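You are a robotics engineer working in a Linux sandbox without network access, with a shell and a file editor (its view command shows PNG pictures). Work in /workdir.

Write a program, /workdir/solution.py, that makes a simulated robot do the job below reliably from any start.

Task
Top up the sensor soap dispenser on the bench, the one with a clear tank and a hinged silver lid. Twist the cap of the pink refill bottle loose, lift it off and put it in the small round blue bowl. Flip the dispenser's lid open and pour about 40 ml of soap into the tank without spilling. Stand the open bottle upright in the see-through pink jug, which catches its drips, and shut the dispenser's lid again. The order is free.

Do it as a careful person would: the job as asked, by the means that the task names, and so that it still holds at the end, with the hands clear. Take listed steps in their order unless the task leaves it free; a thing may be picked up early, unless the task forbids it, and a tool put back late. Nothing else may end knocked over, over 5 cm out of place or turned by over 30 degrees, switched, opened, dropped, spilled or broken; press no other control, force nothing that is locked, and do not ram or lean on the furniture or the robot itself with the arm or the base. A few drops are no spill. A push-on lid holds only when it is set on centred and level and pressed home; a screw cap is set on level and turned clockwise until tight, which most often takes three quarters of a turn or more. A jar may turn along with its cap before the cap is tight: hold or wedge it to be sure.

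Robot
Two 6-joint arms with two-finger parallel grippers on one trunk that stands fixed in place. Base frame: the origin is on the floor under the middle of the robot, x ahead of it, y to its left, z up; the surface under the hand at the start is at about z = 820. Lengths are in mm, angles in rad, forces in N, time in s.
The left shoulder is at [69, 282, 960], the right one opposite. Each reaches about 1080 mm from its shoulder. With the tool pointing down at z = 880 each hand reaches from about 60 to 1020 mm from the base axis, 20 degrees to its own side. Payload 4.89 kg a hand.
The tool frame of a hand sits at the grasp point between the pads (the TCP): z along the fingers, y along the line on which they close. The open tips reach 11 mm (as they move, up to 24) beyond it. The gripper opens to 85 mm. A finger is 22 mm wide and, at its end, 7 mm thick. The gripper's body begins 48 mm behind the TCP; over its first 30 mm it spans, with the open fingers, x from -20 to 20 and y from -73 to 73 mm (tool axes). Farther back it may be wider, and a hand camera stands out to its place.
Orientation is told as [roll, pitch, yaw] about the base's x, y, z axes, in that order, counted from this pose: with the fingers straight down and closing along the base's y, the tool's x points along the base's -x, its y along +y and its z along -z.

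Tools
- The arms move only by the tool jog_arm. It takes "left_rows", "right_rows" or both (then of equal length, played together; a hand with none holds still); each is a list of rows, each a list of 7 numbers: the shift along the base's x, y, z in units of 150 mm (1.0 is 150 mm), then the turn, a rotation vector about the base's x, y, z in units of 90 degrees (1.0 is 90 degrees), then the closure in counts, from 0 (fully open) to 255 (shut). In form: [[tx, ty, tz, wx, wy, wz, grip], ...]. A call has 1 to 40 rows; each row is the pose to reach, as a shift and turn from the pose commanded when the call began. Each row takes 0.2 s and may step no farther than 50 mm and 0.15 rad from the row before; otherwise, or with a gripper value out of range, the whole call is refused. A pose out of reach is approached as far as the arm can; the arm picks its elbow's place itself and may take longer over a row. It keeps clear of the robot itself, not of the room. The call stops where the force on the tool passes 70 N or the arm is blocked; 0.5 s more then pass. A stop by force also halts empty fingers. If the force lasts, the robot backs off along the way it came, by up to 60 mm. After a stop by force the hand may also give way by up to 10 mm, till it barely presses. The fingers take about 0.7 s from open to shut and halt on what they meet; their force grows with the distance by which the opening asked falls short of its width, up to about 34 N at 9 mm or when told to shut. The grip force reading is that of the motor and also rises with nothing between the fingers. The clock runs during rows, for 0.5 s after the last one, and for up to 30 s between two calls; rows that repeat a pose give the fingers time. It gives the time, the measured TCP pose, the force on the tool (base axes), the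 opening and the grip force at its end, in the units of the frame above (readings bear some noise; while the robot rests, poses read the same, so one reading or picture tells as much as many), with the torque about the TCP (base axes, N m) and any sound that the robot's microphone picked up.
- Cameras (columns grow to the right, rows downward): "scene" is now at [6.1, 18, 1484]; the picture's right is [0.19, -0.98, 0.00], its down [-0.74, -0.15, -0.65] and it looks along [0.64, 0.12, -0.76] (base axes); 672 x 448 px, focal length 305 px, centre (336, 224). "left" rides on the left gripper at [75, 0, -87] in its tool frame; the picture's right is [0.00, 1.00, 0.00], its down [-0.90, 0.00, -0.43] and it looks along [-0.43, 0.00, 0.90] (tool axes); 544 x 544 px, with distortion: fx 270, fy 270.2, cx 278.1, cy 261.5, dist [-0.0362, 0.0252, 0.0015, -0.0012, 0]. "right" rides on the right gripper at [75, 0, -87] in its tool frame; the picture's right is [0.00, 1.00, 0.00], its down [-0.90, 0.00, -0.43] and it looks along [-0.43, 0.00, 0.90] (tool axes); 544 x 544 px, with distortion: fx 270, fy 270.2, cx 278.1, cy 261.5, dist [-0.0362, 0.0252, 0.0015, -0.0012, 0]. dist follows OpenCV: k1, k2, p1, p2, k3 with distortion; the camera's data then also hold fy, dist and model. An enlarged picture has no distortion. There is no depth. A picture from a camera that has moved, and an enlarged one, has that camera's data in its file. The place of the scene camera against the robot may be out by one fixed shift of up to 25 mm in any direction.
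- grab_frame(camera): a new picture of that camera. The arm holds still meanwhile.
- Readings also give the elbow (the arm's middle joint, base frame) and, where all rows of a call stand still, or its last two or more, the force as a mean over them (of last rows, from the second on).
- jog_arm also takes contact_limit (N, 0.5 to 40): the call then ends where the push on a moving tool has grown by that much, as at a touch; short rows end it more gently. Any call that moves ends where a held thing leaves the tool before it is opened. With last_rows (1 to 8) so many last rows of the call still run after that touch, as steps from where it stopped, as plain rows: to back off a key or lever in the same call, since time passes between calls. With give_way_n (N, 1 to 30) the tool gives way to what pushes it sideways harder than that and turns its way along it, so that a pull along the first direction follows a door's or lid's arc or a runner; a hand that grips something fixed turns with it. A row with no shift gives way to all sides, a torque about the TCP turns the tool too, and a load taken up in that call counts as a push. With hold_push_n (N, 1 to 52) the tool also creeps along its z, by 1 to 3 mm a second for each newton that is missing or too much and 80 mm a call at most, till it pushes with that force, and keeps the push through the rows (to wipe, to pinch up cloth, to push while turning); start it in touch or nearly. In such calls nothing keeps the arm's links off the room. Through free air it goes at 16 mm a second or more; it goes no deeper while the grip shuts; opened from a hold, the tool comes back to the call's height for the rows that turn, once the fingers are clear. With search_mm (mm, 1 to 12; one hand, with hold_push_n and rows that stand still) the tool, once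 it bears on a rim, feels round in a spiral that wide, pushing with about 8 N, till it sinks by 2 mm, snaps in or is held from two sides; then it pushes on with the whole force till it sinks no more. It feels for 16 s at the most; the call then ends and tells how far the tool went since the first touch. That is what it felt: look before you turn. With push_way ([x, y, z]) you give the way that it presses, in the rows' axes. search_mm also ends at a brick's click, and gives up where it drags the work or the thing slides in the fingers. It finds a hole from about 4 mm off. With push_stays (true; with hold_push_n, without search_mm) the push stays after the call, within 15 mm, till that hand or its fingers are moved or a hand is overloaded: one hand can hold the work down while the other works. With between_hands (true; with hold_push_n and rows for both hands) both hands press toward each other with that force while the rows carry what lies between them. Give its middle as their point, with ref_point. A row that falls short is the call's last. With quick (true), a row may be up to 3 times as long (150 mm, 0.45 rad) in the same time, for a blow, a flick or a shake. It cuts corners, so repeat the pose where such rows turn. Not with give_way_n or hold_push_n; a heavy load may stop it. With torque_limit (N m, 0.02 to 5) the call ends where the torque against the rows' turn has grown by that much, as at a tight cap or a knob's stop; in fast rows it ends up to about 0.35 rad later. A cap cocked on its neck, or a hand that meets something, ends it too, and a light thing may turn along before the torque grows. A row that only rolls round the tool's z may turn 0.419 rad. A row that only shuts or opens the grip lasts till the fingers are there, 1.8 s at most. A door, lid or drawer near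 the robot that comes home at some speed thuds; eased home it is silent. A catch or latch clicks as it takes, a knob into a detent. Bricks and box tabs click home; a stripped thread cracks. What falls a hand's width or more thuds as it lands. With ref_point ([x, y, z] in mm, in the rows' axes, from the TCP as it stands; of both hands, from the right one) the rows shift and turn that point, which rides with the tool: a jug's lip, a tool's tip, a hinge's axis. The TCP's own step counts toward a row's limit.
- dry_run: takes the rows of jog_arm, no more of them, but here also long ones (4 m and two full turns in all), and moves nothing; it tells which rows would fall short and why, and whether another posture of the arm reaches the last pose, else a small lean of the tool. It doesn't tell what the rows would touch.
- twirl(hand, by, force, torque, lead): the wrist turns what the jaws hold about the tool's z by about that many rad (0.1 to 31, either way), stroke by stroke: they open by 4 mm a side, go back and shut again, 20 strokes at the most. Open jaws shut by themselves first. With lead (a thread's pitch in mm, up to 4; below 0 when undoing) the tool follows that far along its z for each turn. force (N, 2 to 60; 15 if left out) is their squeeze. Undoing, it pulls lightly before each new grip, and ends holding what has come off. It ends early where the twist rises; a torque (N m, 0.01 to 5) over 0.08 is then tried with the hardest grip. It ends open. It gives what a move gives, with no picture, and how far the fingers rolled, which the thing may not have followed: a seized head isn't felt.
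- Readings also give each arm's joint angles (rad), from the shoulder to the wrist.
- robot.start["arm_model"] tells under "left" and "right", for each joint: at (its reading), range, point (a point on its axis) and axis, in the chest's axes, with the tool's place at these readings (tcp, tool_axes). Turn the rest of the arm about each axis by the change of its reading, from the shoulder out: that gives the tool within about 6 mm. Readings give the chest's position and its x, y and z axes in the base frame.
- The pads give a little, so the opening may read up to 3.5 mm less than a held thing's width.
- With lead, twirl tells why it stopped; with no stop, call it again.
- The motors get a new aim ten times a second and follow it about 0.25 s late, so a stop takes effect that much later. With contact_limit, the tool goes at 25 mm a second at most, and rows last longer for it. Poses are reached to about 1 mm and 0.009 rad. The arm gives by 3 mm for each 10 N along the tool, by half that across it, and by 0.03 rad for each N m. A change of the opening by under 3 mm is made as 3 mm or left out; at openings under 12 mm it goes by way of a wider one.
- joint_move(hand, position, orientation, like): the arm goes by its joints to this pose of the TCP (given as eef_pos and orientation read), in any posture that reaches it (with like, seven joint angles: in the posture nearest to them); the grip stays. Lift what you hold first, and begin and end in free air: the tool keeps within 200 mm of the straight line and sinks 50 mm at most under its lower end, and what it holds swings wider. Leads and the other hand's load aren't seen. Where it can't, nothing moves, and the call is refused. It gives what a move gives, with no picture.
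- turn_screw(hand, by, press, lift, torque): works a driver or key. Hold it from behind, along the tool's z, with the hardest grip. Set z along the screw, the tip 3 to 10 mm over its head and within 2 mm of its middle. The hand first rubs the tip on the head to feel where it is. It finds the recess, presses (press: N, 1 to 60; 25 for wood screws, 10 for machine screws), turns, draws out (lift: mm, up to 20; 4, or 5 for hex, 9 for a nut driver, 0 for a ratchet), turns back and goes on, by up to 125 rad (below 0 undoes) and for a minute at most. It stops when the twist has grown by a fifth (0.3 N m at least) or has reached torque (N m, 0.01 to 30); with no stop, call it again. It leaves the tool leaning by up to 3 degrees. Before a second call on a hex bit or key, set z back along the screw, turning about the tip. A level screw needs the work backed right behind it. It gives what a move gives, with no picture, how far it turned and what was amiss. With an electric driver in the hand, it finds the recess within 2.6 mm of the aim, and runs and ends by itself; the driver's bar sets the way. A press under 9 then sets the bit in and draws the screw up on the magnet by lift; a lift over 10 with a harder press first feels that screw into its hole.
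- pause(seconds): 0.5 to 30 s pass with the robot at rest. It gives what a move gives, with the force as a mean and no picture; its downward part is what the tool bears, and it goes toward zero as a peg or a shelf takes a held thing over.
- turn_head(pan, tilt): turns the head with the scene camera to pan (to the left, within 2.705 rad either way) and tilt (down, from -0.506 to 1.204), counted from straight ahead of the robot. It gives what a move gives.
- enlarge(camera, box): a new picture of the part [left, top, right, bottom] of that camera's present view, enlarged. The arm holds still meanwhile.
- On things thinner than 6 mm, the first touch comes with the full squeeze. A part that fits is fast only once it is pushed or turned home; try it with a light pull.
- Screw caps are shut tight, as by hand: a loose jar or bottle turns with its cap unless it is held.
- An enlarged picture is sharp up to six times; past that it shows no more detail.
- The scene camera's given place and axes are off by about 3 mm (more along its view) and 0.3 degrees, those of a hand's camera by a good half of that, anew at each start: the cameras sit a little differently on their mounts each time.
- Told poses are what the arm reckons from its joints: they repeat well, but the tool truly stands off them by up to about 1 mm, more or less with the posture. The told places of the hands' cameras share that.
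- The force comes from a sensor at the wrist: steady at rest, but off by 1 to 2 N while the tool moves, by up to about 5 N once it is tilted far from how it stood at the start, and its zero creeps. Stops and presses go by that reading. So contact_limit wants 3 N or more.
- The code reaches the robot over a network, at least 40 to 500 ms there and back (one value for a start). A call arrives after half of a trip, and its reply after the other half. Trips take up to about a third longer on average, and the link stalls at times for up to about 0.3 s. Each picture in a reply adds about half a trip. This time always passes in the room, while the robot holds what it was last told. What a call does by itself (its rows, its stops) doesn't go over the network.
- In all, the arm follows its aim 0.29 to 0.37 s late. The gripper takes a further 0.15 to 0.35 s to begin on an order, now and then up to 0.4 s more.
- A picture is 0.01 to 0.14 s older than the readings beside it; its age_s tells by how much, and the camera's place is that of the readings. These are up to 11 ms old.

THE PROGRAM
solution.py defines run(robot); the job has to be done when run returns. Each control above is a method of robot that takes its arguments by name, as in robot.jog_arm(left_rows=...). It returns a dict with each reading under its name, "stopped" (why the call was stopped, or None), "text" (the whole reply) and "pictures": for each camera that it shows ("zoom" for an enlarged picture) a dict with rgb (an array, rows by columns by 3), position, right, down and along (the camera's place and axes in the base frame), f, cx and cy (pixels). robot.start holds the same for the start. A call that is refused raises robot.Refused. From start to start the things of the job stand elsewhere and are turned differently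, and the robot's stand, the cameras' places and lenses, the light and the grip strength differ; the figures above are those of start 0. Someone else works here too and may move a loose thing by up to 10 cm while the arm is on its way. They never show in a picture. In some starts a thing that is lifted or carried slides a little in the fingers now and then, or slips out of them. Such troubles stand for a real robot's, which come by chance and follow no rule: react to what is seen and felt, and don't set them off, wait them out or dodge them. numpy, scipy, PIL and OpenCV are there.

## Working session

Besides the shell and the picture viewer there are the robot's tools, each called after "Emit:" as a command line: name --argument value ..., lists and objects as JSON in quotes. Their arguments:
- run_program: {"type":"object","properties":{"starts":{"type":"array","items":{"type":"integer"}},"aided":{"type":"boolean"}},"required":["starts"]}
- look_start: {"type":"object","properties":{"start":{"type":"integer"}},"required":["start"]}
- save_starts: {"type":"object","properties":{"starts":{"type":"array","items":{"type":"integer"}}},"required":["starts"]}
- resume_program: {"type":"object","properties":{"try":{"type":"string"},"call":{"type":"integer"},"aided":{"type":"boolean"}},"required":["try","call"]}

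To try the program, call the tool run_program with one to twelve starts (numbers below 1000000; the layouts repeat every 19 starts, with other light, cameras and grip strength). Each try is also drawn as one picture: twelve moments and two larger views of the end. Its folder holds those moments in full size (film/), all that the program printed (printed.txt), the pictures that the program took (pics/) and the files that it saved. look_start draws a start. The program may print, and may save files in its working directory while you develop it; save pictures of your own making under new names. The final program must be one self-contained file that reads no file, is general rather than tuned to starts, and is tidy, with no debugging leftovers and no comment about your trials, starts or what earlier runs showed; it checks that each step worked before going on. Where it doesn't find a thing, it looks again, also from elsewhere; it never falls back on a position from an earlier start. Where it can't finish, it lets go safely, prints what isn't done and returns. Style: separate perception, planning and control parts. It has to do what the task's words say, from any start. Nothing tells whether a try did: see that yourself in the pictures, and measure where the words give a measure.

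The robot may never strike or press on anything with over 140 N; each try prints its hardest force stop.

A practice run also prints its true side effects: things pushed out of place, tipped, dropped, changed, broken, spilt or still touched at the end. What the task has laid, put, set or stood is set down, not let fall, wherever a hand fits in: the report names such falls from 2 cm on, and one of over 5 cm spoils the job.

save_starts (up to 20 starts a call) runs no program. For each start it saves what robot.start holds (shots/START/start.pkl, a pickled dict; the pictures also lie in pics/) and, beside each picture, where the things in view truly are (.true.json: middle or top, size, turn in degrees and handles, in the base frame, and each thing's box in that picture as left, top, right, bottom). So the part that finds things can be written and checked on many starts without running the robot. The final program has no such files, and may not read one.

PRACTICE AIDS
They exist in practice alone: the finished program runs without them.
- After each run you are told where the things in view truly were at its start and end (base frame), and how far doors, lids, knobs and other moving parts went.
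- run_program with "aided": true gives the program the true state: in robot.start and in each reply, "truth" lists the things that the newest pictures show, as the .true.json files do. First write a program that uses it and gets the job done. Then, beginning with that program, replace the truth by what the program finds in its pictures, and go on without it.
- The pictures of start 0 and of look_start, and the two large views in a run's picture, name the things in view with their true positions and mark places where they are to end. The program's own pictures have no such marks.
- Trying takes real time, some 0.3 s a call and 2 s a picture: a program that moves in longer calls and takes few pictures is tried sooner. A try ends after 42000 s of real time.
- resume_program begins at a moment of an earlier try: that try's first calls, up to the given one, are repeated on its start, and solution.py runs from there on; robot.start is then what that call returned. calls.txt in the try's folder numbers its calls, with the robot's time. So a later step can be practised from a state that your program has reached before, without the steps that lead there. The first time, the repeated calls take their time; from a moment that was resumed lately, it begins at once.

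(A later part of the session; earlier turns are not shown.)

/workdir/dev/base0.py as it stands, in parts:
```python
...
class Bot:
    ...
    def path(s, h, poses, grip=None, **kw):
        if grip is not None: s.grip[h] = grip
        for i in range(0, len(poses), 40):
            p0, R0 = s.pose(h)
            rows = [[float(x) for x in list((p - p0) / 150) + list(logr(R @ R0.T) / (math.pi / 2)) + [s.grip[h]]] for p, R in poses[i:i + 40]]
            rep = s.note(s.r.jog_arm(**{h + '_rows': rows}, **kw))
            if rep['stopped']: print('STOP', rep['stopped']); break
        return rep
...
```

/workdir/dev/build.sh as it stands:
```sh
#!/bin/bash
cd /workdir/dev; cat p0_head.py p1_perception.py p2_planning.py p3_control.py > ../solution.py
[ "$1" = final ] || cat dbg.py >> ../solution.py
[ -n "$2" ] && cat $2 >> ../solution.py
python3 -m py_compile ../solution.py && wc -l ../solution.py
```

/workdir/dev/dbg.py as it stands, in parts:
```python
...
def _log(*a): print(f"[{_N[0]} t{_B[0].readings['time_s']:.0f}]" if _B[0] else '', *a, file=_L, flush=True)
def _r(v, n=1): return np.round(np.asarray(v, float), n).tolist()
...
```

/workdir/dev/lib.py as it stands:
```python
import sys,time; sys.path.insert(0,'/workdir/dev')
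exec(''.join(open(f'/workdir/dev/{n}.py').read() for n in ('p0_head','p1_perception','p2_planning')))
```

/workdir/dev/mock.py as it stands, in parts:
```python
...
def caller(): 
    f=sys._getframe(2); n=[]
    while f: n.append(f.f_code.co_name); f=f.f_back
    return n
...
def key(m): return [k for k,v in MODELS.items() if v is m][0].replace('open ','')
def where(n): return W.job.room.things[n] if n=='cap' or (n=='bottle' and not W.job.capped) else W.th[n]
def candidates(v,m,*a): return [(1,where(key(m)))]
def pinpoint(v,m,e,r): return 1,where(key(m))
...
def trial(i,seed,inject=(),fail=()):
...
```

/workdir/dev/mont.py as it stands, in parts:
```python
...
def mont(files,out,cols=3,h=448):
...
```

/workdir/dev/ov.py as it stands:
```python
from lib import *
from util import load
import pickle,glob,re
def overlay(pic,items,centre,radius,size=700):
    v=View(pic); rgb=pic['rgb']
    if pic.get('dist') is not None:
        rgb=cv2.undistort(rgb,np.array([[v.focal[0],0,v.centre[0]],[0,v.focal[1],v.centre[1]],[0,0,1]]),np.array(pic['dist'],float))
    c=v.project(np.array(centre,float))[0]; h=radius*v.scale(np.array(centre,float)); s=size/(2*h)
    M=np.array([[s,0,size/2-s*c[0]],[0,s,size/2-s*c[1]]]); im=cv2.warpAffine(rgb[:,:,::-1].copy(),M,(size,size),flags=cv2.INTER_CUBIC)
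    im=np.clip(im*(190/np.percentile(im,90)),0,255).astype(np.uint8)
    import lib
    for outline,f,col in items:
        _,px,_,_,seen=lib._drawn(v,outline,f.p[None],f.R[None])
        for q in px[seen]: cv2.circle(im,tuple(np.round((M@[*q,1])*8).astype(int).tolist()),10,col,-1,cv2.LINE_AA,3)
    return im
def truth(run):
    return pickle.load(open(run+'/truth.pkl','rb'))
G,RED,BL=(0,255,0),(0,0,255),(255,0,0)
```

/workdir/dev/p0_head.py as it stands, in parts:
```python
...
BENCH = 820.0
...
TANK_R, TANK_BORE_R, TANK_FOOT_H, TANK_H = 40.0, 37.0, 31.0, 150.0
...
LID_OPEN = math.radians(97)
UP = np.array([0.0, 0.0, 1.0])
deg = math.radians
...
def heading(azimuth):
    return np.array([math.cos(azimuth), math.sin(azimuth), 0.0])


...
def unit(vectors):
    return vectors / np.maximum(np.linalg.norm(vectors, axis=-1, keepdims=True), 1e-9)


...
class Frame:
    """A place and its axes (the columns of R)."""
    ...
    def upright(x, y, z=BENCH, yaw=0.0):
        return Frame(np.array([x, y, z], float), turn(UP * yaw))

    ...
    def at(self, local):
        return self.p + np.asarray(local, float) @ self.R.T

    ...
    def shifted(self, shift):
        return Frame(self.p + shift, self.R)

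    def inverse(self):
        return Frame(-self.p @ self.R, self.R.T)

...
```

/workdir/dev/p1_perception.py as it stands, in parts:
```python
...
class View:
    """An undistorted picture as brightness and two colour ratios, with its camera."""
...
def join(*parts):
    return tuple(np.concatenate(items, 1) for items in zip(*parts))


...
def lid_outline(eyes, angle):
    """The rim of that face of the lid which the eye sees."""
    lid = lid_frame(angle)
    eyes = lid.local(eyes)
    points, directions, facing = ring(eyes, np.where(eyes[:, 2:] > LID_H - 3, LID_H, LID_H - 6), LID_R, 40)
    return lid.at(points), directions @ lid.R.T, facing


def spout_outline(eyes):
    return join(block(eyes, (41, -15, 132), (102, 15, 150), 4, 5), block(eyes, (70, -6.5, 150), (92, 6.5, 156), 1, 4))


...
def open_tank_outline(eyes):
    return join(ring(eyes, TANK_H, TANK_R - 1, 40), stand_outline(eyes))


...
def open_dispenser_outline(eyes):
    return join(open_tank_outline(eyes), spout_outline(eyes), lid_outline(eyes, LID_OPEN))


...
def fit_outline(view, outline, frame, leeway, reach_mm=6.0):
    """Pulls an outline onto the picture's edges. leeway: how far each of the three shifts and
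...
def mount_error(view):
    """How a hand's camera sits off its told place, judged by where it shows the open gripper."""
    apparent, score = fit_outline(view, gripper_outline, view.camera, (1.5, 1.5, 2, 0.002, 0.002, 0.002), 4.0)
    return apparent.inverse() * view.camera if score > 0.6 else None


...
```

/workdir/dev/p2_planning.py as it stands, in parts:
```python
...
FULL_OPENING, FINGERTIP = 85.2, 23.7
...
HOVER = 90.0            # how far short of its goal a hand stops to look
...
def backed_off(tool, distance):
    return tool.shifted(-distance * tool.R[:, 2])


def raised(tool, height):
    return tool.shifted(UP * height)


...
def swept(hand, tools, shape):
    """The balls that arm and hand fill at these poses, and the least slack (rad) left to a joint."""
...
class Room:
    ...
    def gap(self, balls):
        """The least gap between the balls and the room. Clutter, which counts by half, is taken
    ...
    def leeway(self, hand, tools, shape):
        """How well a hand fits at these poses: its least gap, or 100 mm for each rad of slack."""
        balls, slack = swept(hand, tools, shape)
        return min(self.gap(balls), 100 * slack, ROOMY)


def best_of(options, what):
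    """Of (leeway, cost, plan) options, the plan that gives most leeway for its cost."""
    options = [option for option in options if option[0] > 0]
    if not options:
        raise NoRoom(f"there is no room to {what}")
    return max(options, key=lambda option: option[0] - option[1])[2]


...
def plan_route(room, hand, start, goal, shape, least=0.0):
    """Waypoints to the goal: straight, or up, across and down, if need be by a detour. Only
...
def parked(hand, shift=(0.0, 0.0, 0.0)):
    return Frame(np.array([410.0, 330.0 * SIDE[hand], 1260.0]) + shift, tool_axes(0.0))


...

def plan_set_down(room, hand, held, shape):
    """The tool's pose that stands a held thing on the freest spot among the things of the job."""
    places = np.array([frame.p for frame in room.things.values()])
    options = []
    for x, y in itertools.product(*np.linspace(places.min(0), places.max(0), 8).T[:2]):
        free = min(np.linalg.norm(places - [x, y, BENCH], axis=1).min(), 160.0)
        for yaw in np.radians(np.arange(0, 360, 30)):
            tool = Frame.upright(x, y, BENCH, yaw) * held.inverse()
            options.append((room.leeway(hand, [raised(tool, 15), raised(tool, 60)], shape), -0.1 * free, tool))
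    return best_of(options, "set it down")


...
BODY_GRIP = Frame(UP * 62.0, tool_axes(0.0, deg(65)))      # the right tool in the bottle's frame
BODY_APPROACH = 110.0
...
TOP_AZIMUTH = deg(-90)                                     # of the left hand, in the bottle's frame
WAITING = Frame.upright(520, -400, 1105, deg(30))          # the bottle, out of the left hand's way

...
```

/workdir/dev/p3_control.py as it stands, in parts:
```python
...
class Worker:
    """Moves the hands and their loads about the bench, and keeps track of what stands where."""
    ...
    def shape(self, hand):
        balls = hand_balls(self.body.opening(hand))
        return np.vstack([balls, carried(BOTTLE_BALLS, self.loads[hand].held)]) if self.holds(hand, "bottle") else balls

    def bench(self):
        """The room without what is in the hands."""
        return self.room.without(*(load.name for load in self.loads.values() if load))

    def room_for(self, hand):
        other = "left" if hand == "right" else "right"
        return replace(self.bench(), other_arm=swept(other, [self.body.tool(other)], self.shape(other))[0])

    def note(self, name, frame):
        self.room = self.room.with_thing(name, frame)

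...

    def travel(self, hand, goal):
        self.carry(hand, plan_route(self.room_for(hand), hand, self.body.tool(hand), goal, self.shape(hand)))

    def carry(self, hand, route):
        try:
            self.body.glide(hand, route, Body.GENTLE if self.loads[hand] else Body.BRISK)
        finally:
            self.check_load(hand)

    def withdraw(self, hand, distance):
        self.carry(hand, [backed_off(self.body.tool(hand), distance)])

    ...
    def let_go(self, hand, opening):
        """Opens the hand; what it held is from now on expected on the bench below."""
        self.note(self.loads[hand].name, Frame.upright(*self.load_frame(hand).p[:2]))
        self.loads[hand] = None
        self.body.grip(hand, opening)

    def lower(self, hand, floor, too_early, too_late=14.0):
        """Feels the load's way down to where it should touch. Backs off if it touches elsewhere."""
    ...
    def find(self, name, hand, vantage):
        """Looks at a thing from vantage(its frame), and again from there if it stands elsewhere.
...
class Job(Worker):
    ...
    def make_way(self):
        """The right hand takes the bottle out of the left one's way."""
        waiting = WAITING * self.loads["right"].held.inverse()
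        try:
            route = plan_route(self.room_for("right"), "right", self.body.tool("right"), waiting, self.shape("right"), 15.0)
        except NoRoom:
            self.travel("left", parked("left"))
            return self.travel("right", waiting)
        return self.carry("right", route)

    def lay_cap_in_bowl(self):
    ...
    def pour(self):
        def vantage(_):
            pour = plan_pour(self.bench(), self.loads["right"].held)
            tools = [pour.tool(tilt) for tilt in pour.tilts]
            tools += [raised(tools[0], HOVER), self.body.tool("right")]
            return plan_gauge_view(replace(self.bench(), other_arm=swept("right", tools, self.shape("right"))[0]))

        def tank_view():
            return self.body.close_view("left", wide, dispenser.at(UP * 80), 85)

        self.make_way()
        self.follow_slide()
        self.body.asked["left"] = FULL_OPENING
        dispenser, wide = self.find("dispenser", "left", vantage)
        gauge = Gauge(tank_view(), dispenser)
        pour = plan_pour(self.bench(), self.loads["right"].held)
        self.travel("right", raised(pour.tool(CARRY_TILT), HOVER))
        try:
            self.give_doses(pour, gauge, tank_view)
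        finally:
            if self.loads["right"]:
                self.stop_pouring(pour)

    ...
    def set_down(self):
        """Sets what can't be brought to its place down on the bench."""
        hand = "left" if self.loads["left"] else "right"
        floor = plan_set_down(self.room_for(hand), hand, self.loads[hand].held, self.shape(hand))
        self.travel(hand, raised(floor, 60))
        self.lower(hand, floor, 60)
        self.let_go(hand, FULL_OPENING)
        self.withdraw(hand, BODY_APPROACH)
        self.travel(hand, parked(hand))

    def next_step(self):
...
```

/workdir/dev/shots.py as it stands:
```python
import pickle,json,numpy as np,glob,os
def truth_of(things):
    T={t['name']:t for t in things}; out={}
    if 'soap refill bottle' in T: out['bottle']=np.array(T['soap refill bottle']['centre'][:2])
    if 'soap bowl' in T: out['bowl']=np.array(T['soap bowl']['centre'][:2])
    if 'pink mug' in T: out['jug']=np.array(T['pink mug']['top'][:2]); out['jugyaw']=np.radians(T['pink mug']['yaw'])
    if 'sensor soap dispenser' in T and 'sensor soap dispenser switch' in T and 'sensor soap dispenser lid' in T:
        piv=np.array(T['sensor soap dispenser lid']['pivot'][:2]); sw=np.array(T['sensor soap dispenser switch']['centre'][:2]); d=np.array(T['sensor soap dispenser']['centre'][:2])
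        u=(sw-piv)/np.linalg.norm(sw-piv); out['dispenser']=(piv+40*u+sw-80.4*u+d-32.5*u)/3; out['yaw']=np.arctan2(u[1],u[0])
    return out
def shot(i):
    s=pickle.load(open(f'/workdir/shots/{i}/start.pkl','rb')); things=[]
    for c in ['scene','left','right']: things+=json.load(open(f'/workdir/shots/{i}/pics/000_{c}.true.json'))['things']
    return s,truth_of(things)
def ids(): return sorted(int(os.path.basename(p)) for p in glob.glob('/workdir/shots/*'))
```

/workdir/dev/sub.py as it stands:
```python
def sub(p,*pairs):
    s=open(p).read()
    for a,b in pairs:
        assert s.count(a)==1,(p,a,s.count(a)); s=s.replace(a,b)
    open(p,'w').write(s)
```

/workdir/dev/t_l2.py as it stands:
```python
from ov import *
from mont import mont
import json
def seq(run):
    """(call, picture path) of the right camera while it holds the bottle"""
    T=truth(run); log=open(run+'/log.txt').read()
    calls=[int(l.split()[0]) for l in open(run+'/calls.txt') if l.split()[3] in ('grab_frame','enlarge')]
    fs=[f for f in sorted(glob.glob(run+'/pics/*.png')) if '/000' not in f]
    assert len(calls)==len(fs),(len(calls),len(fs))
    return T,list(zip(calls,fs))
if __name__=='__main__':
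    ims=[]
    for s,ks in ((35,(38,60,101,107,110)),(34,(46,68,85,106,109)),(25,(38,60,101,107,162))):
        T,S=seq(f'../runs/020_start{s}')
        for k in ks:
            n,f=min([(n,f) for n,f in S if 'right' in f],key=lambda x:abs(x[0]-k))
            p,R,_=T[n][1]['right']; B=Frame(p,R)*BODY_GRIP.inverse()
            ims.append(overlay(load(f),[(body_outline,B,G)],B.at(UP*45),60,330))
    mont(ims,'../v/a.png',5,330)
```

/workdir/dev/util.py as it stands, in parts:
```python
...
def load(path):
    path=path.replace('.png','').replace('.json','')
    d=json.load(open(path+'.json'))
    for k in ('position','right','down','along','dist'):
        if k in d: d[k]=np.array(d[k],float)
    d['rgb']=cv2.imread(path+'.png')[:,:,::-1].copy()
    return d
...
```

```bash
cd /workdir/dev; python3 - <<'E'
from sub import sub
sub('p2_planning.py',
('''def plan_set_down(room, hand, held, shape):
    """The tool's pose that stands a held thing on the freest spot among the things of the job."""
    places = np.array([frame.p for frame in room.things.values()])
    options = []
    for x, y in itertools.product(*np.linspace(places.min(0), places.max(0), 8).T[:2]):
        free = min(np.linalg.norm(places - [x, y, BENCH], axis=1).min(), 160.0)
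        for yaw in np.radians(np.arange(0, 360, 30)):
            tool = Frame.upright(x, y, BENCH, yaw) * held.inverse()
            options.append((room.leeway(hand, [raised(tool, 15), raised(tool, 60)], shape), -0.1 * free, tool))
    return best_of(options, "set it down")
''','''def plan_set_down(room, hand, held, shape, spot):
    """The tool's pose that stands a held thing on the bench, at or near a spot known to be free."""
    options = []
    for x, y, yaw in itertools.product(range(-120, 121, 40), range(-120, 121, 40), np.radians(np.arange(0, 360, 30))):
        tool = Frame.upright(spot[0] + x, spot[1] + y, BENCH, yaw) * held.inverse()
        tools = [raised(tool, height) for height in (15, 60, 130, 200)] + [backed_off(tool, HOVER)]
        options.append((room.leeway(hand, tools, shape), 0.1 * math.hypot(x, y), tool))
    return best_of(options, "set it down")
'''))
sub('p3_control.py',
('''        """Sets what can't be brought to its place down on the bench."""
        hand = "left" if self.loads["left"] else "right"
        floor = plan_set_down(self.room_for(hand), hand, self.loads[hand].held, self.shape(hand))
        self.travel(hand, raised(floor, 60))
        self.lower(hand, floor, 60)
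        self.let_go(hand, FULL_OPENING)
        self.withdraw(hand, BODY_APPROACH)
        self.travel(hand, parked(hand))
''','''        """Sets what can't be brought to its place down on the bench, near to where the bottle stood."""
        hand = "left" if self.loads["left"] else "right"
        if hand == "right":
            self.travel("left", parked("left"))
        elif self.loads["right"]:
            self.make_way()
        floor = plan_set_down(self.room_for(hand), hand, self.loads[hand].held, self.shape(hand), self.room.things["bottle"].p)
        self.travel(hand, raised(floor, 200))
        self.carry(hand, [raised(floor, 60)])
        self.lower(hand, floor, 60)
        self.let_go(hand, FULL_OPENING)
        self.withdraw(hand, HOVER)
        self.travel(hand, parked(hand))
'''))
E
cat > t_fail.py <<'E'
from mock import *
for fail in sys.argv[1:]:
    print('--',fail)
    for i in range(19): trial(i,0,fail=[fail])
E
(python3 t_fail.py pass_to_left > /tmp/a.txt 2>&1 & python3 t_fail.py lay_cap_in_bowl undo_cap > /tmp/b.txt 2>&1; wait); cat /tmp/a.txt /tmp/b.txt | grep -v "injected'\] \[\] \[[^]]*\] $" | cut -c1-220
```

```text
-- pass_to_left
17 0  ['pass_to_left: injected', 'set_down: there is no room to move the right hand'] [] ['the bottle does not stand in the jug', 'the lid is not shut'] ['right']
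Traceback (most recent call last):
  File "/workdir/dev/t_fail.py", line 4, in <module>
    for i in range(19): trial(i,0,fail=[fail])
                        ~~~~~^^^^^^^^^^^^^^^^^
  File "/workdir/dev/mock.py", line 78, in trial
    with contextlib.redirect_stdout(out): job.work()
                                          ~~~~~~~~^^
  File "<string>", line 1466, in work
  File "<string>", line 1300, in check_bottle_in_jug
  File "<string>", line 1144, in find
  File "<string>", line 1125, in survey
StopIteration
-- lay_cap_in_bowl
-- undo_cap
```

```bash
cd /workdir/dev; python3 - <<'E'
from sub import sub
sub('mock.py',("return [(1,where(key(m)))]","return [(1,where(key(m)).shifted([d,0,0])) for d in (0,40,80)]"))
E
cat > /tmp/t.py <<'E'
import sys; sys.path.insert(0,'/workdir/dev')
import mock
from mock import *
pr=mock.plan_route
def pr2(room,hand,start,goal,shape,least=0.0):
    try: return pr(room,hand,start,goal,shape,least)
    except NoRoom:
        print(hand,start.p.round(),start.R[:,2].round(2),goal.p.round(),goal.R[:,2].round(2),[ (room.gap(swept(hand,[t],shape)[0]),swept(hand,[t],shape)[1]) for t in (start,goal)],caller()[:5],{k:v.p.round() for k,v in room.things.items()},file=sys.stderr); raise
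mock.plan_route=pr2
for i in (17,18): trial(i,0,fail=['pass_to_left'])
E
python3 /tmp/t.py 2>&1 | uniq | cut -c1-500
```

```text
right [ 504. -409. 1182.] [ 0.85  0.49 -0.17] [ 373.  -21. 1097.] [ 0.49 -0.85 -0.17] [(48.6735338165999, -0.008957495887314149), (70.1163503432254, 0.14697660481354502)] ['travel', 'set_down', 'work', 'trial', '<module>'] {'dispenser': array([ 456., -234.,  820.]), 'bowl': array([370., 166., 820.]), 'jug': array([476., 504., 820.]), 'cap': array([370., 166., 820.])}
17 0  ['pass_to_left: injected', 'set_down: there is no room to move the right hand'] [] ['the bottle does not stand in the jug', 'the lid is not shut'] ['right']
18 0  ['check_bottle_in_jug: the bottle is not to be found', 'pass_to_left: injected'] [] ['the bottle does not stand in the jug'] 
```

```bash
cd /workdir/dev; python3 - <<'E'
from sub import sub
sub('p2_planning.py',
("WAITING = Frame.upright(520, -400, 1105, deg(30))          # the bottle, out of the left hand's way",
 "WAITING = Frame.upright(520, -400, 1105, deg(30)) * BODY_GRIP      # the right hand, out of the left one's way"))
sub('p3_control.py',
('''        waiting = WAITING * self.loads["right"].held.inverse()
        try:
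            route = plan_route(self.room_for("right"), "right", self.body.tool("right"), waiting, self.shape("right"), 15.0)
        except NoRoom:
            self.travel("left", parked("left"))
            return self.travel("right", waiting)
        return self.carry("right", route)
''','''        try:
            self.travel("right", WAITING, 15.0)
        except NoRoom:
            self.travel("left", parked("left"))
            self.travel("right", WAITING)
'''),
('''    def travel(self, hand, goal):
        self.carry(hand, plan_route(self.room_for(hand), hand, self.body.tool(hand), goal, self.shape(hand)))
''','''    def travel(self, hand, goal, least_gap=0.0):
        self.carry(hand, plan_route(self.room_for(hand), hand, self.body.tool(hand), goal, self.shape(hand), least_gap))
'''))
E
cat > t_g3.py <<'E'
from t_l2 import *
import lib
def disp(t):
    piv,d=np.array(t['sensor soap dispenser lid']['pivot'][:2]),np.array(t['sensor soap dispenser']['centre'][:2]); u=unit(d-piv)
    return Frame.upright(*(piv+40*u),BENCH,math.atan2(u[1],u[0]))
ims=[]
for run in sorted(glob.glob('../runs/01[6-9]*')+glob.glob('../runs/020*')):
    try: T,S=seq(run)
    except Exception as e: continue
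    me=None
    for (n,f),(n2,f2) in zip(S,S[1:]):
        if n not in T or 'left' not in f: continue
        if me is None: me=mount_error(View(load(f)))
        if 'zoom' not in f2: continue
        D=disp({x['name']:x for x in T[n][0]}); pic=load(f); v=View(pic,me); o=open_dispenser_outline
        g,s=fit_outline(v,o,D,(10,10,0,0,0,.2))
        bg=[fit_outline(v,o,D.shifted(heading(a)*r),(10,10,0,0,0,.2))[1] for r in (20,50,90) for a in np.arange(8)*math.pi/4]
        print(run[-7:],f'{s:.2f}',(g.p-D.p).round(1)[:2],'bg20 %.2f bg50 %.2f bg90 %.2f'%(max(bg[:8]),max(bg[8:16]),max(bg[16:])))
        if s<0.56: ims.append(overlay(pic,[(o,g,G)],D.at(UP*110),140,400))
        break
mont(ims[:8],'../v/a.png',4,400)
E
python3 t_g3.py
```

```text
_start2 0.50 [ 0.9 -1.6] bg20 0.38 bg50 0.18 bg90 0.13
_start7 0.57 [ 0.2 -0.4] bg20 0.55 bg50 0.26 bg90 0.19
_start8 0.55 [-0.9 -3. ] bg20 0.44 bg50 0.13 bg90 0.14
start11 0.59 [-1.3  2.7] bg20 0.37 bg50 0.27 bg90 0.20
start12 0.62 [0.9 0.2] bg20 0.52 bg50 0.22 bg90 0.16
start13 0.59 [-1.6 -2.5] bg20 0.55 bg50 0.36 bg90 0.27
start14 0.61 [-0.5 -5.1] bg20 0.45 bg50 0.23 bg90 0.21
start19 0.46 [ 0.2 -0.8] bg20 0.44 bg50 0.17 bg90 0.23
start20 0.45 [-0.2  0.3] bg20 0.31 bg50 0.12 bg90 0.17
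start22 0.55 [ 0.3 -0.5] bg20 0.49 bg50 0.23 bg90 0.22
start23 0.67 [ 1.6 -2.4] bg20 0.46 bg50 0.16 bg90 0.25
start24 0.69 [ 1.7 -1.7] bg20 0.58 bg50 0.28 bg90 0.36
start25 0.60 [-0.3  2.6] bg20 0.50 bg50 0.20 bg90 0.24
start28 0.63 [-0.5  0.8] bg20 0.44 bg50 0.27 bg90 0.29
start29 0.46 [ 0.2 -2.2] bg20 0.28 bg50 0.09 bg90 0.20
start34 0.65 [ 0.  -2.5] bg20 0.64 bg50 0.25 bg90 0.23
start35 0.57 [-1.3  5.1] bg20 0.50 bg50 0.34 bg90 0.28
start37 0.59 [ 1.6 -6.9] bg20 0.51 bg50 0.25 bg90 0.24
```

View /workdir/v/a.png

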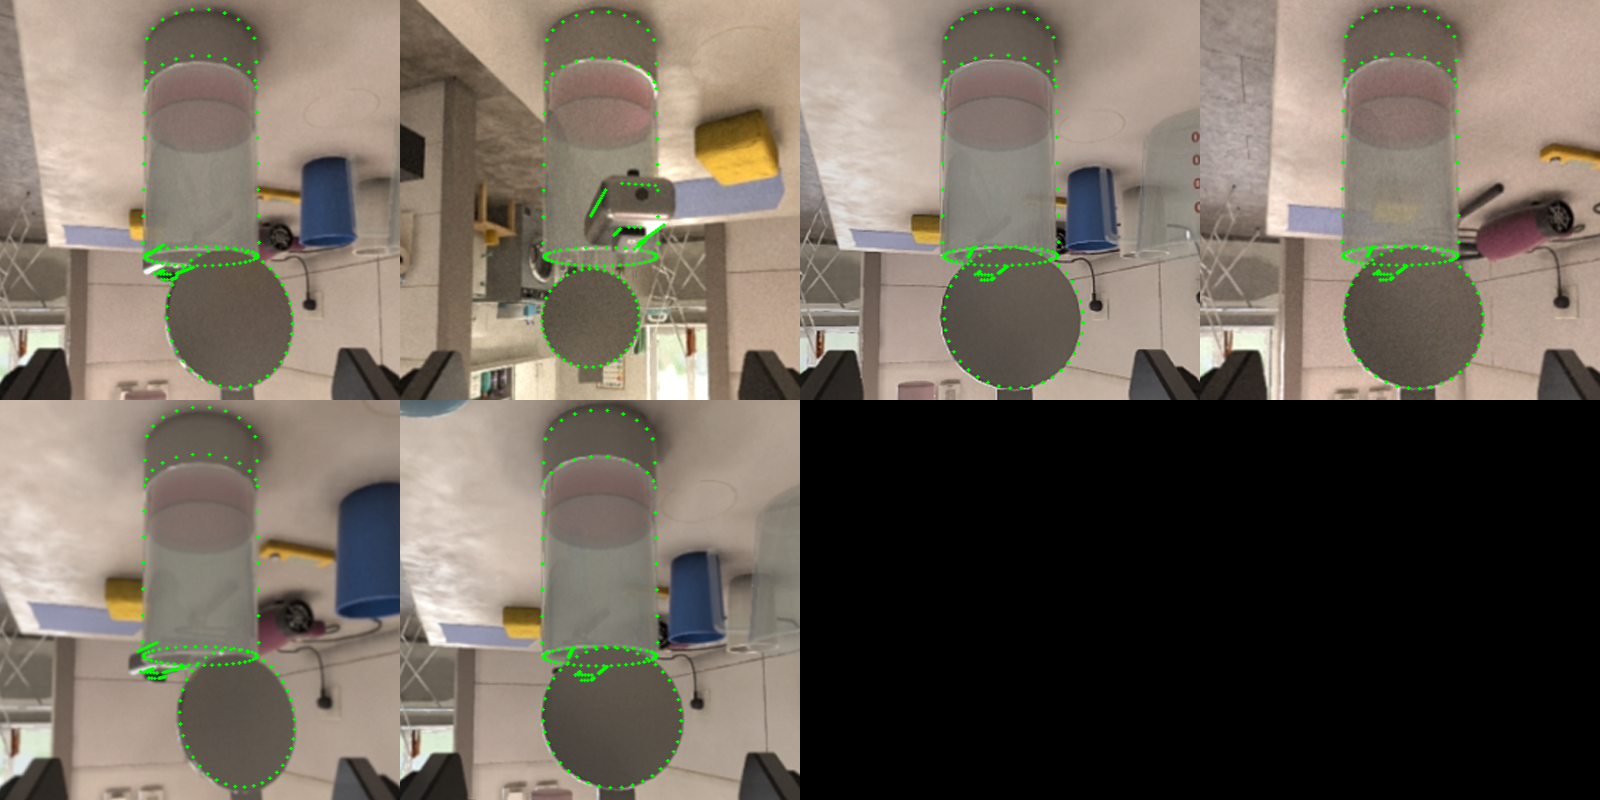

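```bash
cd /workdir/dev; python3 - <<'E'
from sub import sub
sub('p1_perception.py',
('''    return join(open_tank_outline(eyes), spout_outline(eyes), lid_outline(eyes, LID_OPEN))
''','''    """From low behind it, the lid hides the spout."""
    points, directions, facing = spout_outline(eyes)
    hidden = -eyes[:, :1] > np.maximum(np.abs(eyes[:, 1:2]), eyes[:, 2:] - TANK_H)
    return join(open_tank_outline(eyes), (points, directions, facing & ~hidden), lid_outline(eyes, LID_OPEN))
'''))
E
python3 t_g3.py
```

```text
_start2 0.54 [ 0.9 -1.6] bg20 0.43 bg50 0.16 bg90 0.17
_start7 0.57 [ 0.2 -0.4] bg20 0.55 bg50 0.26 bg90 0.19
_start8 0.55 [-0.9 -3. ] bg20 0.44 bg50 0.13 bg90 0.14
start11 0.59 [-1.3  2.7] bg20 0.37 bg50 0.27 bg90 0.20
start12 0.62 [0.9 0.2] bg20 0.52 bg50 0.22 bg90 0.16
start13 0.59 [-1.6 -2.5] bg20 0.55 bg50 0.36 bg90 0.27
start14 0.69 [-0.5 -4.6] bg20 0.49 bg50 0.27 bg90 0.32
start19 0.63 [ 0.  -0.8] bg20 0.44 bg50 0.14 bg90 0.24
start20 0.57 [-0.3  0. ] bg20 0.31 bg50 0.11 bg90 0.14
start22 0.60 [ 0.6 -0.6] bg20 0.49 bg50 0.16 bg90 0.13
start23 0.67 [ 1.6 -2.4] bg20 0.46 bg50 0.16 bg90 0.25
start24 0.69 [ 1.7 -1.7] bg20 0.58 bg50 0.28 bg90 0.36
start25 0.60 [-0.3  2.6] bg20 0.50 bg50 0.20 bg90 0.24
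start28 0.63 [-0.5  0.8] bg20 0.44 bg50 0.27 bg90 0.29
start29 0.63 [-0.1 -2.2] bg20 0.40 bg50 0.13 bg90 0.23
start34 0.65 [ 0.  -2.5] bg20 0.64 bg50 0.25 bg90 0.23
start35 0.57 [-1.3  5.1] bg20 0.50 bg50 0.34 bg90 0.28
start37 0.59 [ 1.6 -6.9] bg20 0.51 bg50 0.25 bg90 0.24
```

```bash
cd /workdir/dev; python3 - <<'E'
from sub import sub
sub('p3_control.py',
('''        dispenser, wide = self.find("dispenser", "left", vantage)
''','''        from_above = self.room.things["dispenser"]
        dispenser, wide = self.find("dispenser", "left", vantage)
        if np.linalg.norm(dispenser.p - from_above.p) < 10:
            self.note("dispenser", from_above)
'''))
E
cat x1.py; cat > x2.py <<'E'

# ---- fault injection (development only)
_start = {}
_find = Worker.find
def _find2(self, name, hand, vantage):
    frame, view = _find(self, name, hand, vantage)
    who = __import__('sys')._getframe(1).f_code.co_name
    if (name, who) in (('bowl', 'lay_cap_in_bowl'), ('jug', 'stand_bottle_in_jug')) and name not in _start:
        _start[name] = 1
        others = [f.p for n, f in self.room.things.items() if n != name]
        spots = [frame.p + heading(a) * (80 if name == 'bowl' else 150) for a in np.arange(12) * math.pi / 6]
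        spot = min(spots, key=lambda p: np.linalg.norm(p - self.room.things['bottle'].p))
        _log('INJECT', name, _r(spot)); frame = Frame(spot - UP * (9 if name == 'bowl' else 0), frame.R)
    return frame, view
Worker.find = _find2
E
./build.sh dev x2.py; python3 mock.py 0 2
```

```text
def run(robot):
    job = Job(robot); job.survey(["dispenser", "bottle", "bowl", "jug"])
    job.look_at_lid(); D = job.room.things['dispenser']; az = 0.0 if abs(wrap(D.yaw - 0.4)) < math.pi / 2 else math.pi
    for a, b in ((0, 10), (10, 20), (20, 33), (33, 48), (48, 65), (65, 80), (80, 97)):
        D = job.room.things['dispenser']
        path = tab_paths(D, deg(a), az, deg(88))[0]; end = 33 if a < 23 else 97
        path = path[:1 + round((len(path) - 1) * (b - a) / (end - a))]
        job.swing_lid(path)
        try: job.look_at_lid()
        except Trouble as e: print(e)
        print(b, round(math.degrees(job.room.lid)), _T['lid'].get('now'))
1594 ../solution.py
38 trials; motion s, cpu s [223.   3.] [241.   4.]
```

Emit:
run_program --starts '[36,35,25]' --aided true

```text
start 36: the program ran to its end; ended at 504 s after 264 calls; force stops 0; side effects: none; picture: runs/021_start36/film.png
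truly, at the start (base frame, mm): soap refill bottle middle [382.0, -37.0, 894.0], turned 7.0 degrees; soap bowl middle [370.0, 166.0, 840.0], turned -20.0 degrees; sensor soap dispenser lid middle [456.0, -236.0, 975.0], turned to -0.0 degrees (shut 0.0, open 100.0); sensor soap dispenser middle [449.0, -266.0, 895.0], turned -12.0 degrees; soap refill bottle cap middle [382.0, -37.0, 961.0], turned 7.0 degrees; sensor soap dispenser switch middle [439.0, -313.0, 973.0], turned to -0.0 degrees (shut 0.0, open 24.0); electric toothbrush button middle [705.0, 50.0, 920.0], slid to -0.0 (shut 0.0, open 2.0)
truly, at the end (base frame, mm): soap refill bottle middle [474.0, 504.0, 898.0], turned 3.0 degrees; soap bowl middle [369.0, 165.0, 840.0], turned -20.0 degrees; sensor soap dispenser lid middle [456.0, -235.0, 975.0], turned to -0.0 degrees (shut 0.0, open 100.0); sensor soap dispenser middle [449.0, -265.0, 895.0], turned -13.0 degrees; pink mug top [476.0, 504.0, 824.0], turned 149.0 degrees; sensor soap dispenser switch middle [438.0, -312.0, 973.0], turned to -0.0 degrees (shut 0.0, open 24.0); water mug middle [461.0, 513.0, 877.0], turned 149.0 degrees
truly, parts that move: sensor soap dispenser lid turns from 0 (shut) to 100 (open) degrees: -0 at the start, -0 to 96.5 on the way, -0 at the end; sensor soap dispenser switch turns from 0 (shut) to 24 (open) degrees: -0 at the start, -0 to -0 on the way, -0 at the end; electric toothbrush button slides from 0 (shut) to 2 (open) mm: -0 at the start, -0 to -0 on the way, -0 at the end; bath thermometer button slides from 0 (shut) to 2 (open) mm: -0 at the start, -0 to -0 on the way, -0 at the end; make-up drawer slides from 0 (shut) to 495 (open) mm: 0 at the start, 0 to 0 on the way, 0 at the end; battery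 tester test button slides from 0 (shut) to 2 (open) mm: -0 at the start, -0 to -0 on the way, -0 at the end; battery tester minus spring slides from 0 (shut) to 3 (open) mm: -0 at the start, -0 to -0 on the way, -0 at the end; dental drawer slides from 0 (shut) to 495 (open) mm: 0 at the start, 0 to 0 on the way, 0 at the end
pass_to_left: the left hand met something on its way to the bottle
pass_to_left: the left hand met something on its way to the bottle
pass_to_left: the left hand met something on its way to the bottle
pass_to_left: the left hand met something on its way to the bottle
stand_bottle_in_jug: the bottle slipped out of the left hand
Done: about 39 ml of soap poured.

start 35: the program ran to its end; ended at 387 s after 209 calls; force stops 0; side effects: none; picture: runs/021_start35/film.png
truly, at the start (base frame, mm): soap refill bottle middle [621.0, -11.0, 894.0], turned 103.0 degrees; soap bowl middle [569.0, 92.0, 840.0], turned 4.0 degrees; sensor soap dispenser lid middle [524.0, -431.0, 975.0], turned to -0.0 degrees (shut 0.0, open 100.0); sensor soap dispenser middle [554.0, -424.0, 895.0], turned 103.0 degrees; soap refill bottle cap middle [621.0, -11.0, 961.0], turned 103.0 degrees; sensor soap dispenser switch middle [600.0, -413.0, 973.0], turned to -0.0 degrees (shut 0.0, open 24.0); water mug middle [560.0, 226.0, 877.0], turned 170.0 degrees
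truly, at the end (base frame, mm): soap refill bottle middle [579.0, 224.0, 898.0], turned 87.0 degrees; soap bowl middle [570.0, 96.0, 840.0], turned 2.0 degrees; sensor soap dispenser lid middle [523.0, -430.0, 975.0], turned to -0.0 degrees (shut 0.0, open 100.0); sensor soap dispenser middle [554.0, -422.0, 895.0], turned 105.0 degrees; pink mug top [578.0, 223.0, 824.0], turned 170.0 degrees; sensor soap dispenser switch middle [599.0, -410.0, 973.0], turned to 0.0 degrees (shut 0.0, open 24.0); water mug middle [560.0, 226.0, 877.0], turned 170.0 degrees
truly, parts that move: sensor soap dispenser lid turns from 0 (shut) to 100 (open) degrees: -0 at the start, -0 to 95.6 on the way, -0 at the end; sensor soap dispenser switch turns from 0 (shut) to 24 (open) degrees: -0 at the start, -0 to -0 on the way, 0 at the end; bath thermometer button slides from 0 (shut) to 2 (open) mm: -0 at the start, -0 to -0 on the way, -0 at the end; make-up drawer slides from 0 (shut) to 495 (open) mm: 0 at the start, 0 to 0 on the way, 0 at the end; battery tester test button slides from 0 (shut) to 2 (open) mm: -0 at the start, -0 to -0 on the way, -0 at the end; battery tester minus spring slides from 0 (shut) to 3 (open) mm: -0 at the start, -0 to -0 on the way, -0 at the end; electric toothbrush button slides from 0 (shut) to 2 (open) mm: -0 at the start, -0 to -0 on the way, -0 at the end
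stand_bottle_in_jug: the bottle did not come down where it should
Done: about 41 ml of soap poured.

start 25: the program ran to its end; ended at 435 s after 223 calls; force stops 0; side effects: none; picture: runs/021_start25/film.png
truly, at the start (base frame, mm): soap refill bottle middle [435.0, -121.0, 894.0], turned -151.0 degrees; soap bowl middle [441.0, 194.0, 840.0], turned -21.0 degrees; sensor soap dispenser lid middle [470.0, -339.0, 975.0], turned to -0.0 degrees (shut 0.0, open 100.0); sensor soap dispenser middle [441.0, -329.0, 895.0], turned -109.0 degrees; pink mug top [503.0, 417.0, 824.0], turned -129.0 degrees; soap refill bottle cap middle [435.0, -121.0, 961.0], turned -151.0 degrees; sponge middle [560.0, -580.0, 838.0]; sensor soap dispenser switch middle [396.0, -314.0, 973.0], turned to -0.0 degrees (shut 0.0, open 24.0); powder brush middle [685.0, -579.0, 837.0], turned -90.0 degrees; bath thermometer button middle [681.0, -380.0, 834.0], slid to -0.0 (shut 0.0, open 2.0); hair dryer middle [844.0, -590.0, 860.0], turned 90.0 degrees; cleaning cloth middle [518.0, -792.0, 821.0], its own corners [[411.0, -695.0, 821.0], [420.0, -892.0, 821.0], [618.0, -885.0, 821.0], [610.0, -688.0, 821.0]], 100% lying open
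truly, at the end (base frame, mm): soap refill bottle middle [500.0, 419.0, 898.0], turned -49.0 degrees; soap bowl middle [441.0, 194.0, 840.0], turned -21.0 degrees; sensor soap dispenser lid middle [472.0, -339.0, 975.0], turned to -0.0 degrees (shut 0.0, open 100.0); sensor soap dispenser middle [442.0, -329.0, 895.0], turned -109.0 degrees; sensor soap dispenser switch middle [397.0, -314.0, 973.0], turned to -0.0 degrees (shut 0.0, open 24.0); water mug middle [491.0, 403.0, 877.0], turned -129.0 degrees; soap refill bottle cap middle [439.0, 195.0, 839.0], turned 74.0 degrees
truly, parts that move: sensor soap dispenser lid turns from 0 (shut) to 100 (open) degrees: -0 at the start, -0 to 95.7 on the way, -0 at the end; sensor soap dispenser switch turns from 0 (shut) to 24 (open) degrees: -0 at the start, -0 to -0 on the way, -0 at the end; bath thermometer button slides from 0 (shut) to 2 (open) mm: -0 at the start, -0 to -0 on the way, -0 at the end; make-up drawer slides from 0 (shut) to 495 (open) mm: 0 at the start, 0 to 0 on the way, 0 at the end; electric toothbrush button slides from 0 (shut) to 2 (open) mm: -0 at the start, -0 to -0 on the way, -0 at the end; battery tester test button slides from 0 (shut) to 2 (open) mm: -0 at the start, -0 to -0 on the way, -0 at the end; battery tester minus spring slides from 0 (shut) to 3 (open) mm: -0 at the start, -0 to -0 on the way, -0 at the end; dental drawer slides from 0 (shut) to 495 (open) mm: 0 at the start, 0 to 0 on the way, 0 at the end
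Done: about 40 ml of soap poured.
```

```bash
cd /workdir; sed -n '/== fetch_bottle/,$p' runs/021_start36/log.txt | grep -v "label\|\] read\|mount" | cut -c1-150
```

```text
[23 t51] == fetch_bottle
[24 t53] grip left 58 -> 58.5 F [-0.1, -0.3, 0.2]
[26 t58] pinpoint bottle score 0.92 [382.5, -37.9] err [0.5, -0.9]
[28 t62] feel left met False at [382.7, -37.6, 976.0] short 0.6
[29 t65] grip left 0 -> 33.5 F [-0.4, -0.3, 2.7]
[30 t66] == pass_to_right
[30 t66] plan_handover [560.0, 150.0, 885.0] 25
[33 t74] hang 0.76 [0.0, 1.6, -0.0] [-0.6, 0.0, 0.0]  true-est [0.4, -0.7, -1.0] tilt 0.6/0
[35 t79] feel right met False at [559.7, 151.9, 946.4] short 0.9
[36 t82] grip right 0 -> 55.6 F [-1.8, 0.2, 3.6]
[37 t84] grip left 58 -> 58.5 F [0.0, -0.1, 0.2]
[39 t85] == undo_cap
[42 t87] bottle_top 0.87 True
[44 t91] feel left met False at [560.5, 149.3, 1044.8] short 0.9
[45 t93] grip left 0 -> 33.3 F [-0.1, -0.1, 0.5]
[46 t117] STOP twirl it has come off its thread and is still held
[47 t119] == lay_cap_in_bowl
[52 t145] pinpoint bowl score 0.97 [370.1, 166.2] err [0.1, 0.2]
[52 t145] INJECT bowl [370.1, 86.2, 820.0]
[54 t152] STOP jog_arm stopped in row 20 (left hand): the force on the tool changed by as much as was asked; the commanded pose now l
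[54 t152] feel left met True at [370.1, 85.9, 849.0] short 7.0
[55 t154] grip left 39 -> 38.5 F [-0.1, -0.2, 0.4]
[56 t156] == check_cap_in_bowl
[59 t158] pinpoint bowl score 0.97 [370.2, 166.0] err [0.2, 0.0]
[59 t158] cap_in_bowl False
[60 t160] grip left 58 -> 58.5 F [0.1, -0.4, 0.1]
[62 t162] pinpoint cap score 0.94 [370.9, 83.7] err [0.9, -2.3]
[65 t167] feel left met False at [370.9, 83.6, 849.4] short 0.1
[66 t169] grip left 0 -> 33.3 F [-0.2, -0.3, 0.9]
[67 t171] == lay_cap_in_bowl
[70 t175] pinpoint bowl score 0.91 [369.8, 165.9] err [-0.2, -0.1]
[72 t182] STOP jog_arm stopped in row 20 (left hand): the force on the tool changed by as much as was asked; the commanded pose now l
[72 t182] feel left met True at [369.8, 165.4, 858.4] short 7.4
[73 t184] grip left 39 -> 39.3 F [0.0, -0.2, 0.7]
[74 t186] == check_cap_in_bowl
[77 t188] pinpoint bowl score 0.71 [369.6, 165.3] err [0.6, 0.3]
[77 t188] cap_in_bowl True
[77 t188] == pour
[79 t190] SLIDE [-1.1, 0.0, -1.8] -1.8  true-est [-0.3, -0.1, -0.6] tilt 1.7/1
[81 t196] pinpoint open dispenser score 0.62 [458.2, -237.5] err [1.5, -4.6] yaw 0.5
[135 t243] SLIDE [3.5, 0.0, -0.3] -2.0  true-est [0.7, 0.2, -1.0] tilt 76.2/78
[163 t272] == pass_to_left
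[164 t277] plan_handover [560.0, 150.0, 885.0] 25
[167 t287] SLIDE [-0.1, -0.0, -5.4] -5.6  true-est [0.9, -0.6, -1.6] tilt 5.6/3
[170 t294] bottle_top 0.88 False
[172 t297] STOP jog_arm stopped in row 7 (left hand): the force on the tool changed by as much as was asked (hand on the other arm); t
[172 t297] feel left met True at [566.8, 153.1, 1051.3] short 17.2
[173 t299] grip left 58 -> 58.0 F [1.2, 0.5, 1.4]
[174 t300] TROUBLE in pass_to_left the left hand met something on its way to the bottle
[174 t300] == pass_to_left
[175 t304] plan_handover [560.0, 150.0, 885.0] 25
[179 t309] bottle_top 0.88 False
[181 t313] STOP jog_arm stopped in row 7 (left hand): the force on the tool changed by as much as was asked (hand on the other arm); t
[181 t313] feel left met True at [563.8, 149.8, 1055.5] short 17.2
[182 t314] grip left 58 -> 58.5 F [0.3, 0.2, 0.6]
[183 t315] TROUBLE in pass_to_left the left hand met something on its way to the bottle
[183 t315] == pass_to_left
[184 t319] plan_handover [560.0, 150.0, 885.0] 25
[188 t325] bottle_top 0.89 False
[190 t328] STOP jog_arm stopped in row 7 (left hand): the force on the tool changed by as much as was asked (hand on the other arm); t
[190 t328] feel left met True at [563.2, 151.0, 1056.5] short 17.4
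[191 t330] grip left 58 -> 58.5 F [0.0, 0.6, 0.9]
[192 t331] TROUBLE in pass_to_left the left hand met something on its way to the bottle
[192 t331] == pass_to_left
[193 t335] plan_handover [560.0, 150.0, 885.0] 25
[197 t340] bottle_top 0.89 False
[199 t344] STOP jog_arm stopped in row 7 (left hand): the force on the tool changed by as much as was asked (hand on the other arm); t
[199 t344] feel left met True at [563.2, 150.1, 1057.1] short 18.0
[200 t345] grip left 58 -> 58.5 F [0.7, 0.3, 1.1]
[201 t346] TROUBLE in pass_to_left the left hand met something on its way to the bottle
[201 t346] == set_down
[206 t367] STOP jog_arm stopped in row 18 (right hand): the force on the tool changed by as much as was asked; the commanded pose now 
[206 t367] feel right met True at [382.5, -40.3, 902.2] short 26.8
[207 t369] grip right 85 -> 84.8 F [0.8, 0.0, 1.8]
[209 t377] == check_bottle_in_jug
[211 t381] pinpoint open bottle score 0.92 [382.2, -38.9] err [-0.8, 0.1]
[211 t381] pinpoint jug score 0.00 [490.0, 505.0] err [14.0, 1.0]
[211 t381] == fetch_bottle
[212 t382] grip left 58 -> 58.5 F [-0.4, 0.0, 0.5]
[214 t384] pinpoint open bottle score 0.95 [382.5, -39.7] err [-0.5, -0.7]
[216 t388] feel left met False at [382.1, -39.8, 973.7] short 0.5
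[217 t390] grip left 0 -> 27.6 F [-0.4, 0.0, 1.0]
[218 t391] == stand_bottle_in_jug
[220 t399] pinpoint jug score 0.62 [475.2, 501.8] err [-0.8, -2.2]
[220 t399] INJECT jug [475.2, 351.8, 820.0]
[220 t399] hang 0.81 [-0.3, -0.5, -5.9] [0.1, -0.1, 0.0]  true-est [0.2, 1.0, -0.8] tilt 0.2/0
[223 t413] STOP jog_arm stopped in row 6 (left hand): the force on the tool changed by as much as was asked; the commanded pose now li
[223 t413] feel left met True at [475.3, 352.8, 986.9] short 17.0
[224 t414] grip left 58 -> 58.5 F [-0.3, -0.3, 1.0]
[225 t416] == check_bottle_in_jug
[227 t418] pinpoint open bottle score 0.88 [473.8, 351.6] err [-0.2, -1.4]
[227 t418] pinpoint jug score 0.88 [477.9, 503.8] err [1.9, -0.2]
[227 t418] == fetch_bottle
[228 t420] grip left 58 -> 58.5 F [-0.4, -0.1, 1.0]
[230 t423] pinpoint open bottle score 0.93 [474.3, 352.1] err [0.3, -0.9]
[232 t427] feel left met False at [474.4, 352.2, 974.4] short 0.4
[233 t428] grip left 0 -> 27.6 F [-0.1, -0.3, 1.2]
[234 t430] == stand_bottle_in_jug
[235 t432] STOP jog_arm stopped in row 6 (left hand): the held thing left the tool; the commanded pose is now the measured one
[235 t432] SOUND heard: thud
[236 t434] grip left 58 -> 58.0 F [-0.6, -0.4, 0.6]
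[236 t434] TROUBLE in stand_bottle_in_jug the bottle slipped out of the left hand
[236 t434] == check_bottle_in_jug
[238 t437] pinpoint open bottle score 0.88 [474.3, 353.0] err [-0.7, -1.0]
[238 t437] pinpoint jug score 0.88 [477.4, 504.9] err [1.4, 0.9]
[238 t437] == fetch_bottle
[239 t438] grip left 58 -> 58.0 F [-0.3, -0.3, 0.8]
[241 t441] pinpoint open bottle score 0.92 [474.6, 353.4] err [-0.4, -0.6]
[243 t446] feel left met False at [474.8, 353.8, 973.5] short 0.7
[244 t447] grip left 0 -> 27.3 F [-0.5, -0.3, 1.0]
[245 t449] == stand_bottle_in_jug
[247 t456] pinpoint jug score 0.65 [475.0, 504.6] err [-1.0, 0.6]
[247 t456] hang 0.83 [0.1, -0.8, -0.0] [0.6, 0.0, -0.0]  true-est [-0.3, 1.3, 0.9] tilt 0.8/1
[250 t469] STOP jog_arm stopped in row 8 (left hand): the force on the tool changed by as much as was asked; the commanded pose now li
[250 t469] feel left met True at [473.2, 505.3, 977.6] short 13.6
[251 t471] grip left 58 -> 58.5 F [-0.3, -0.3, 0.8]
[252 t472] == check_bottle_in_jug
[254 t473] pinpoint open bottle score 0.95 [475.3, 503.5] err [1.3, -0.5]
[254 t473] pinpoint jug score 0.81 [475.5, 504.9] err [-0.5, 0.9]
[255 t476] == shut_lid
[257 t481] pinpoint open dispenser score 0.75 [457.4, -232.7] err [0.7, 0.2] yaw 0.5
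[257 t481] soap_in_sight 0.43 true 96.4
[260 t496] STOP jog_arm stopped in row 17 (right hand): the force on the tool changed by as much as was asked; the commanded pose now 
[260 t496] feel right met True at [454.7, -246.1, 1002.5] short 12.4
[263 t498] pinpoint dispenser score 0.76 [457.0, -233.4] err [0.3, -0.5] yaw 0.5
[263 t498] soap_in_sight 0.00 true -0.0
```

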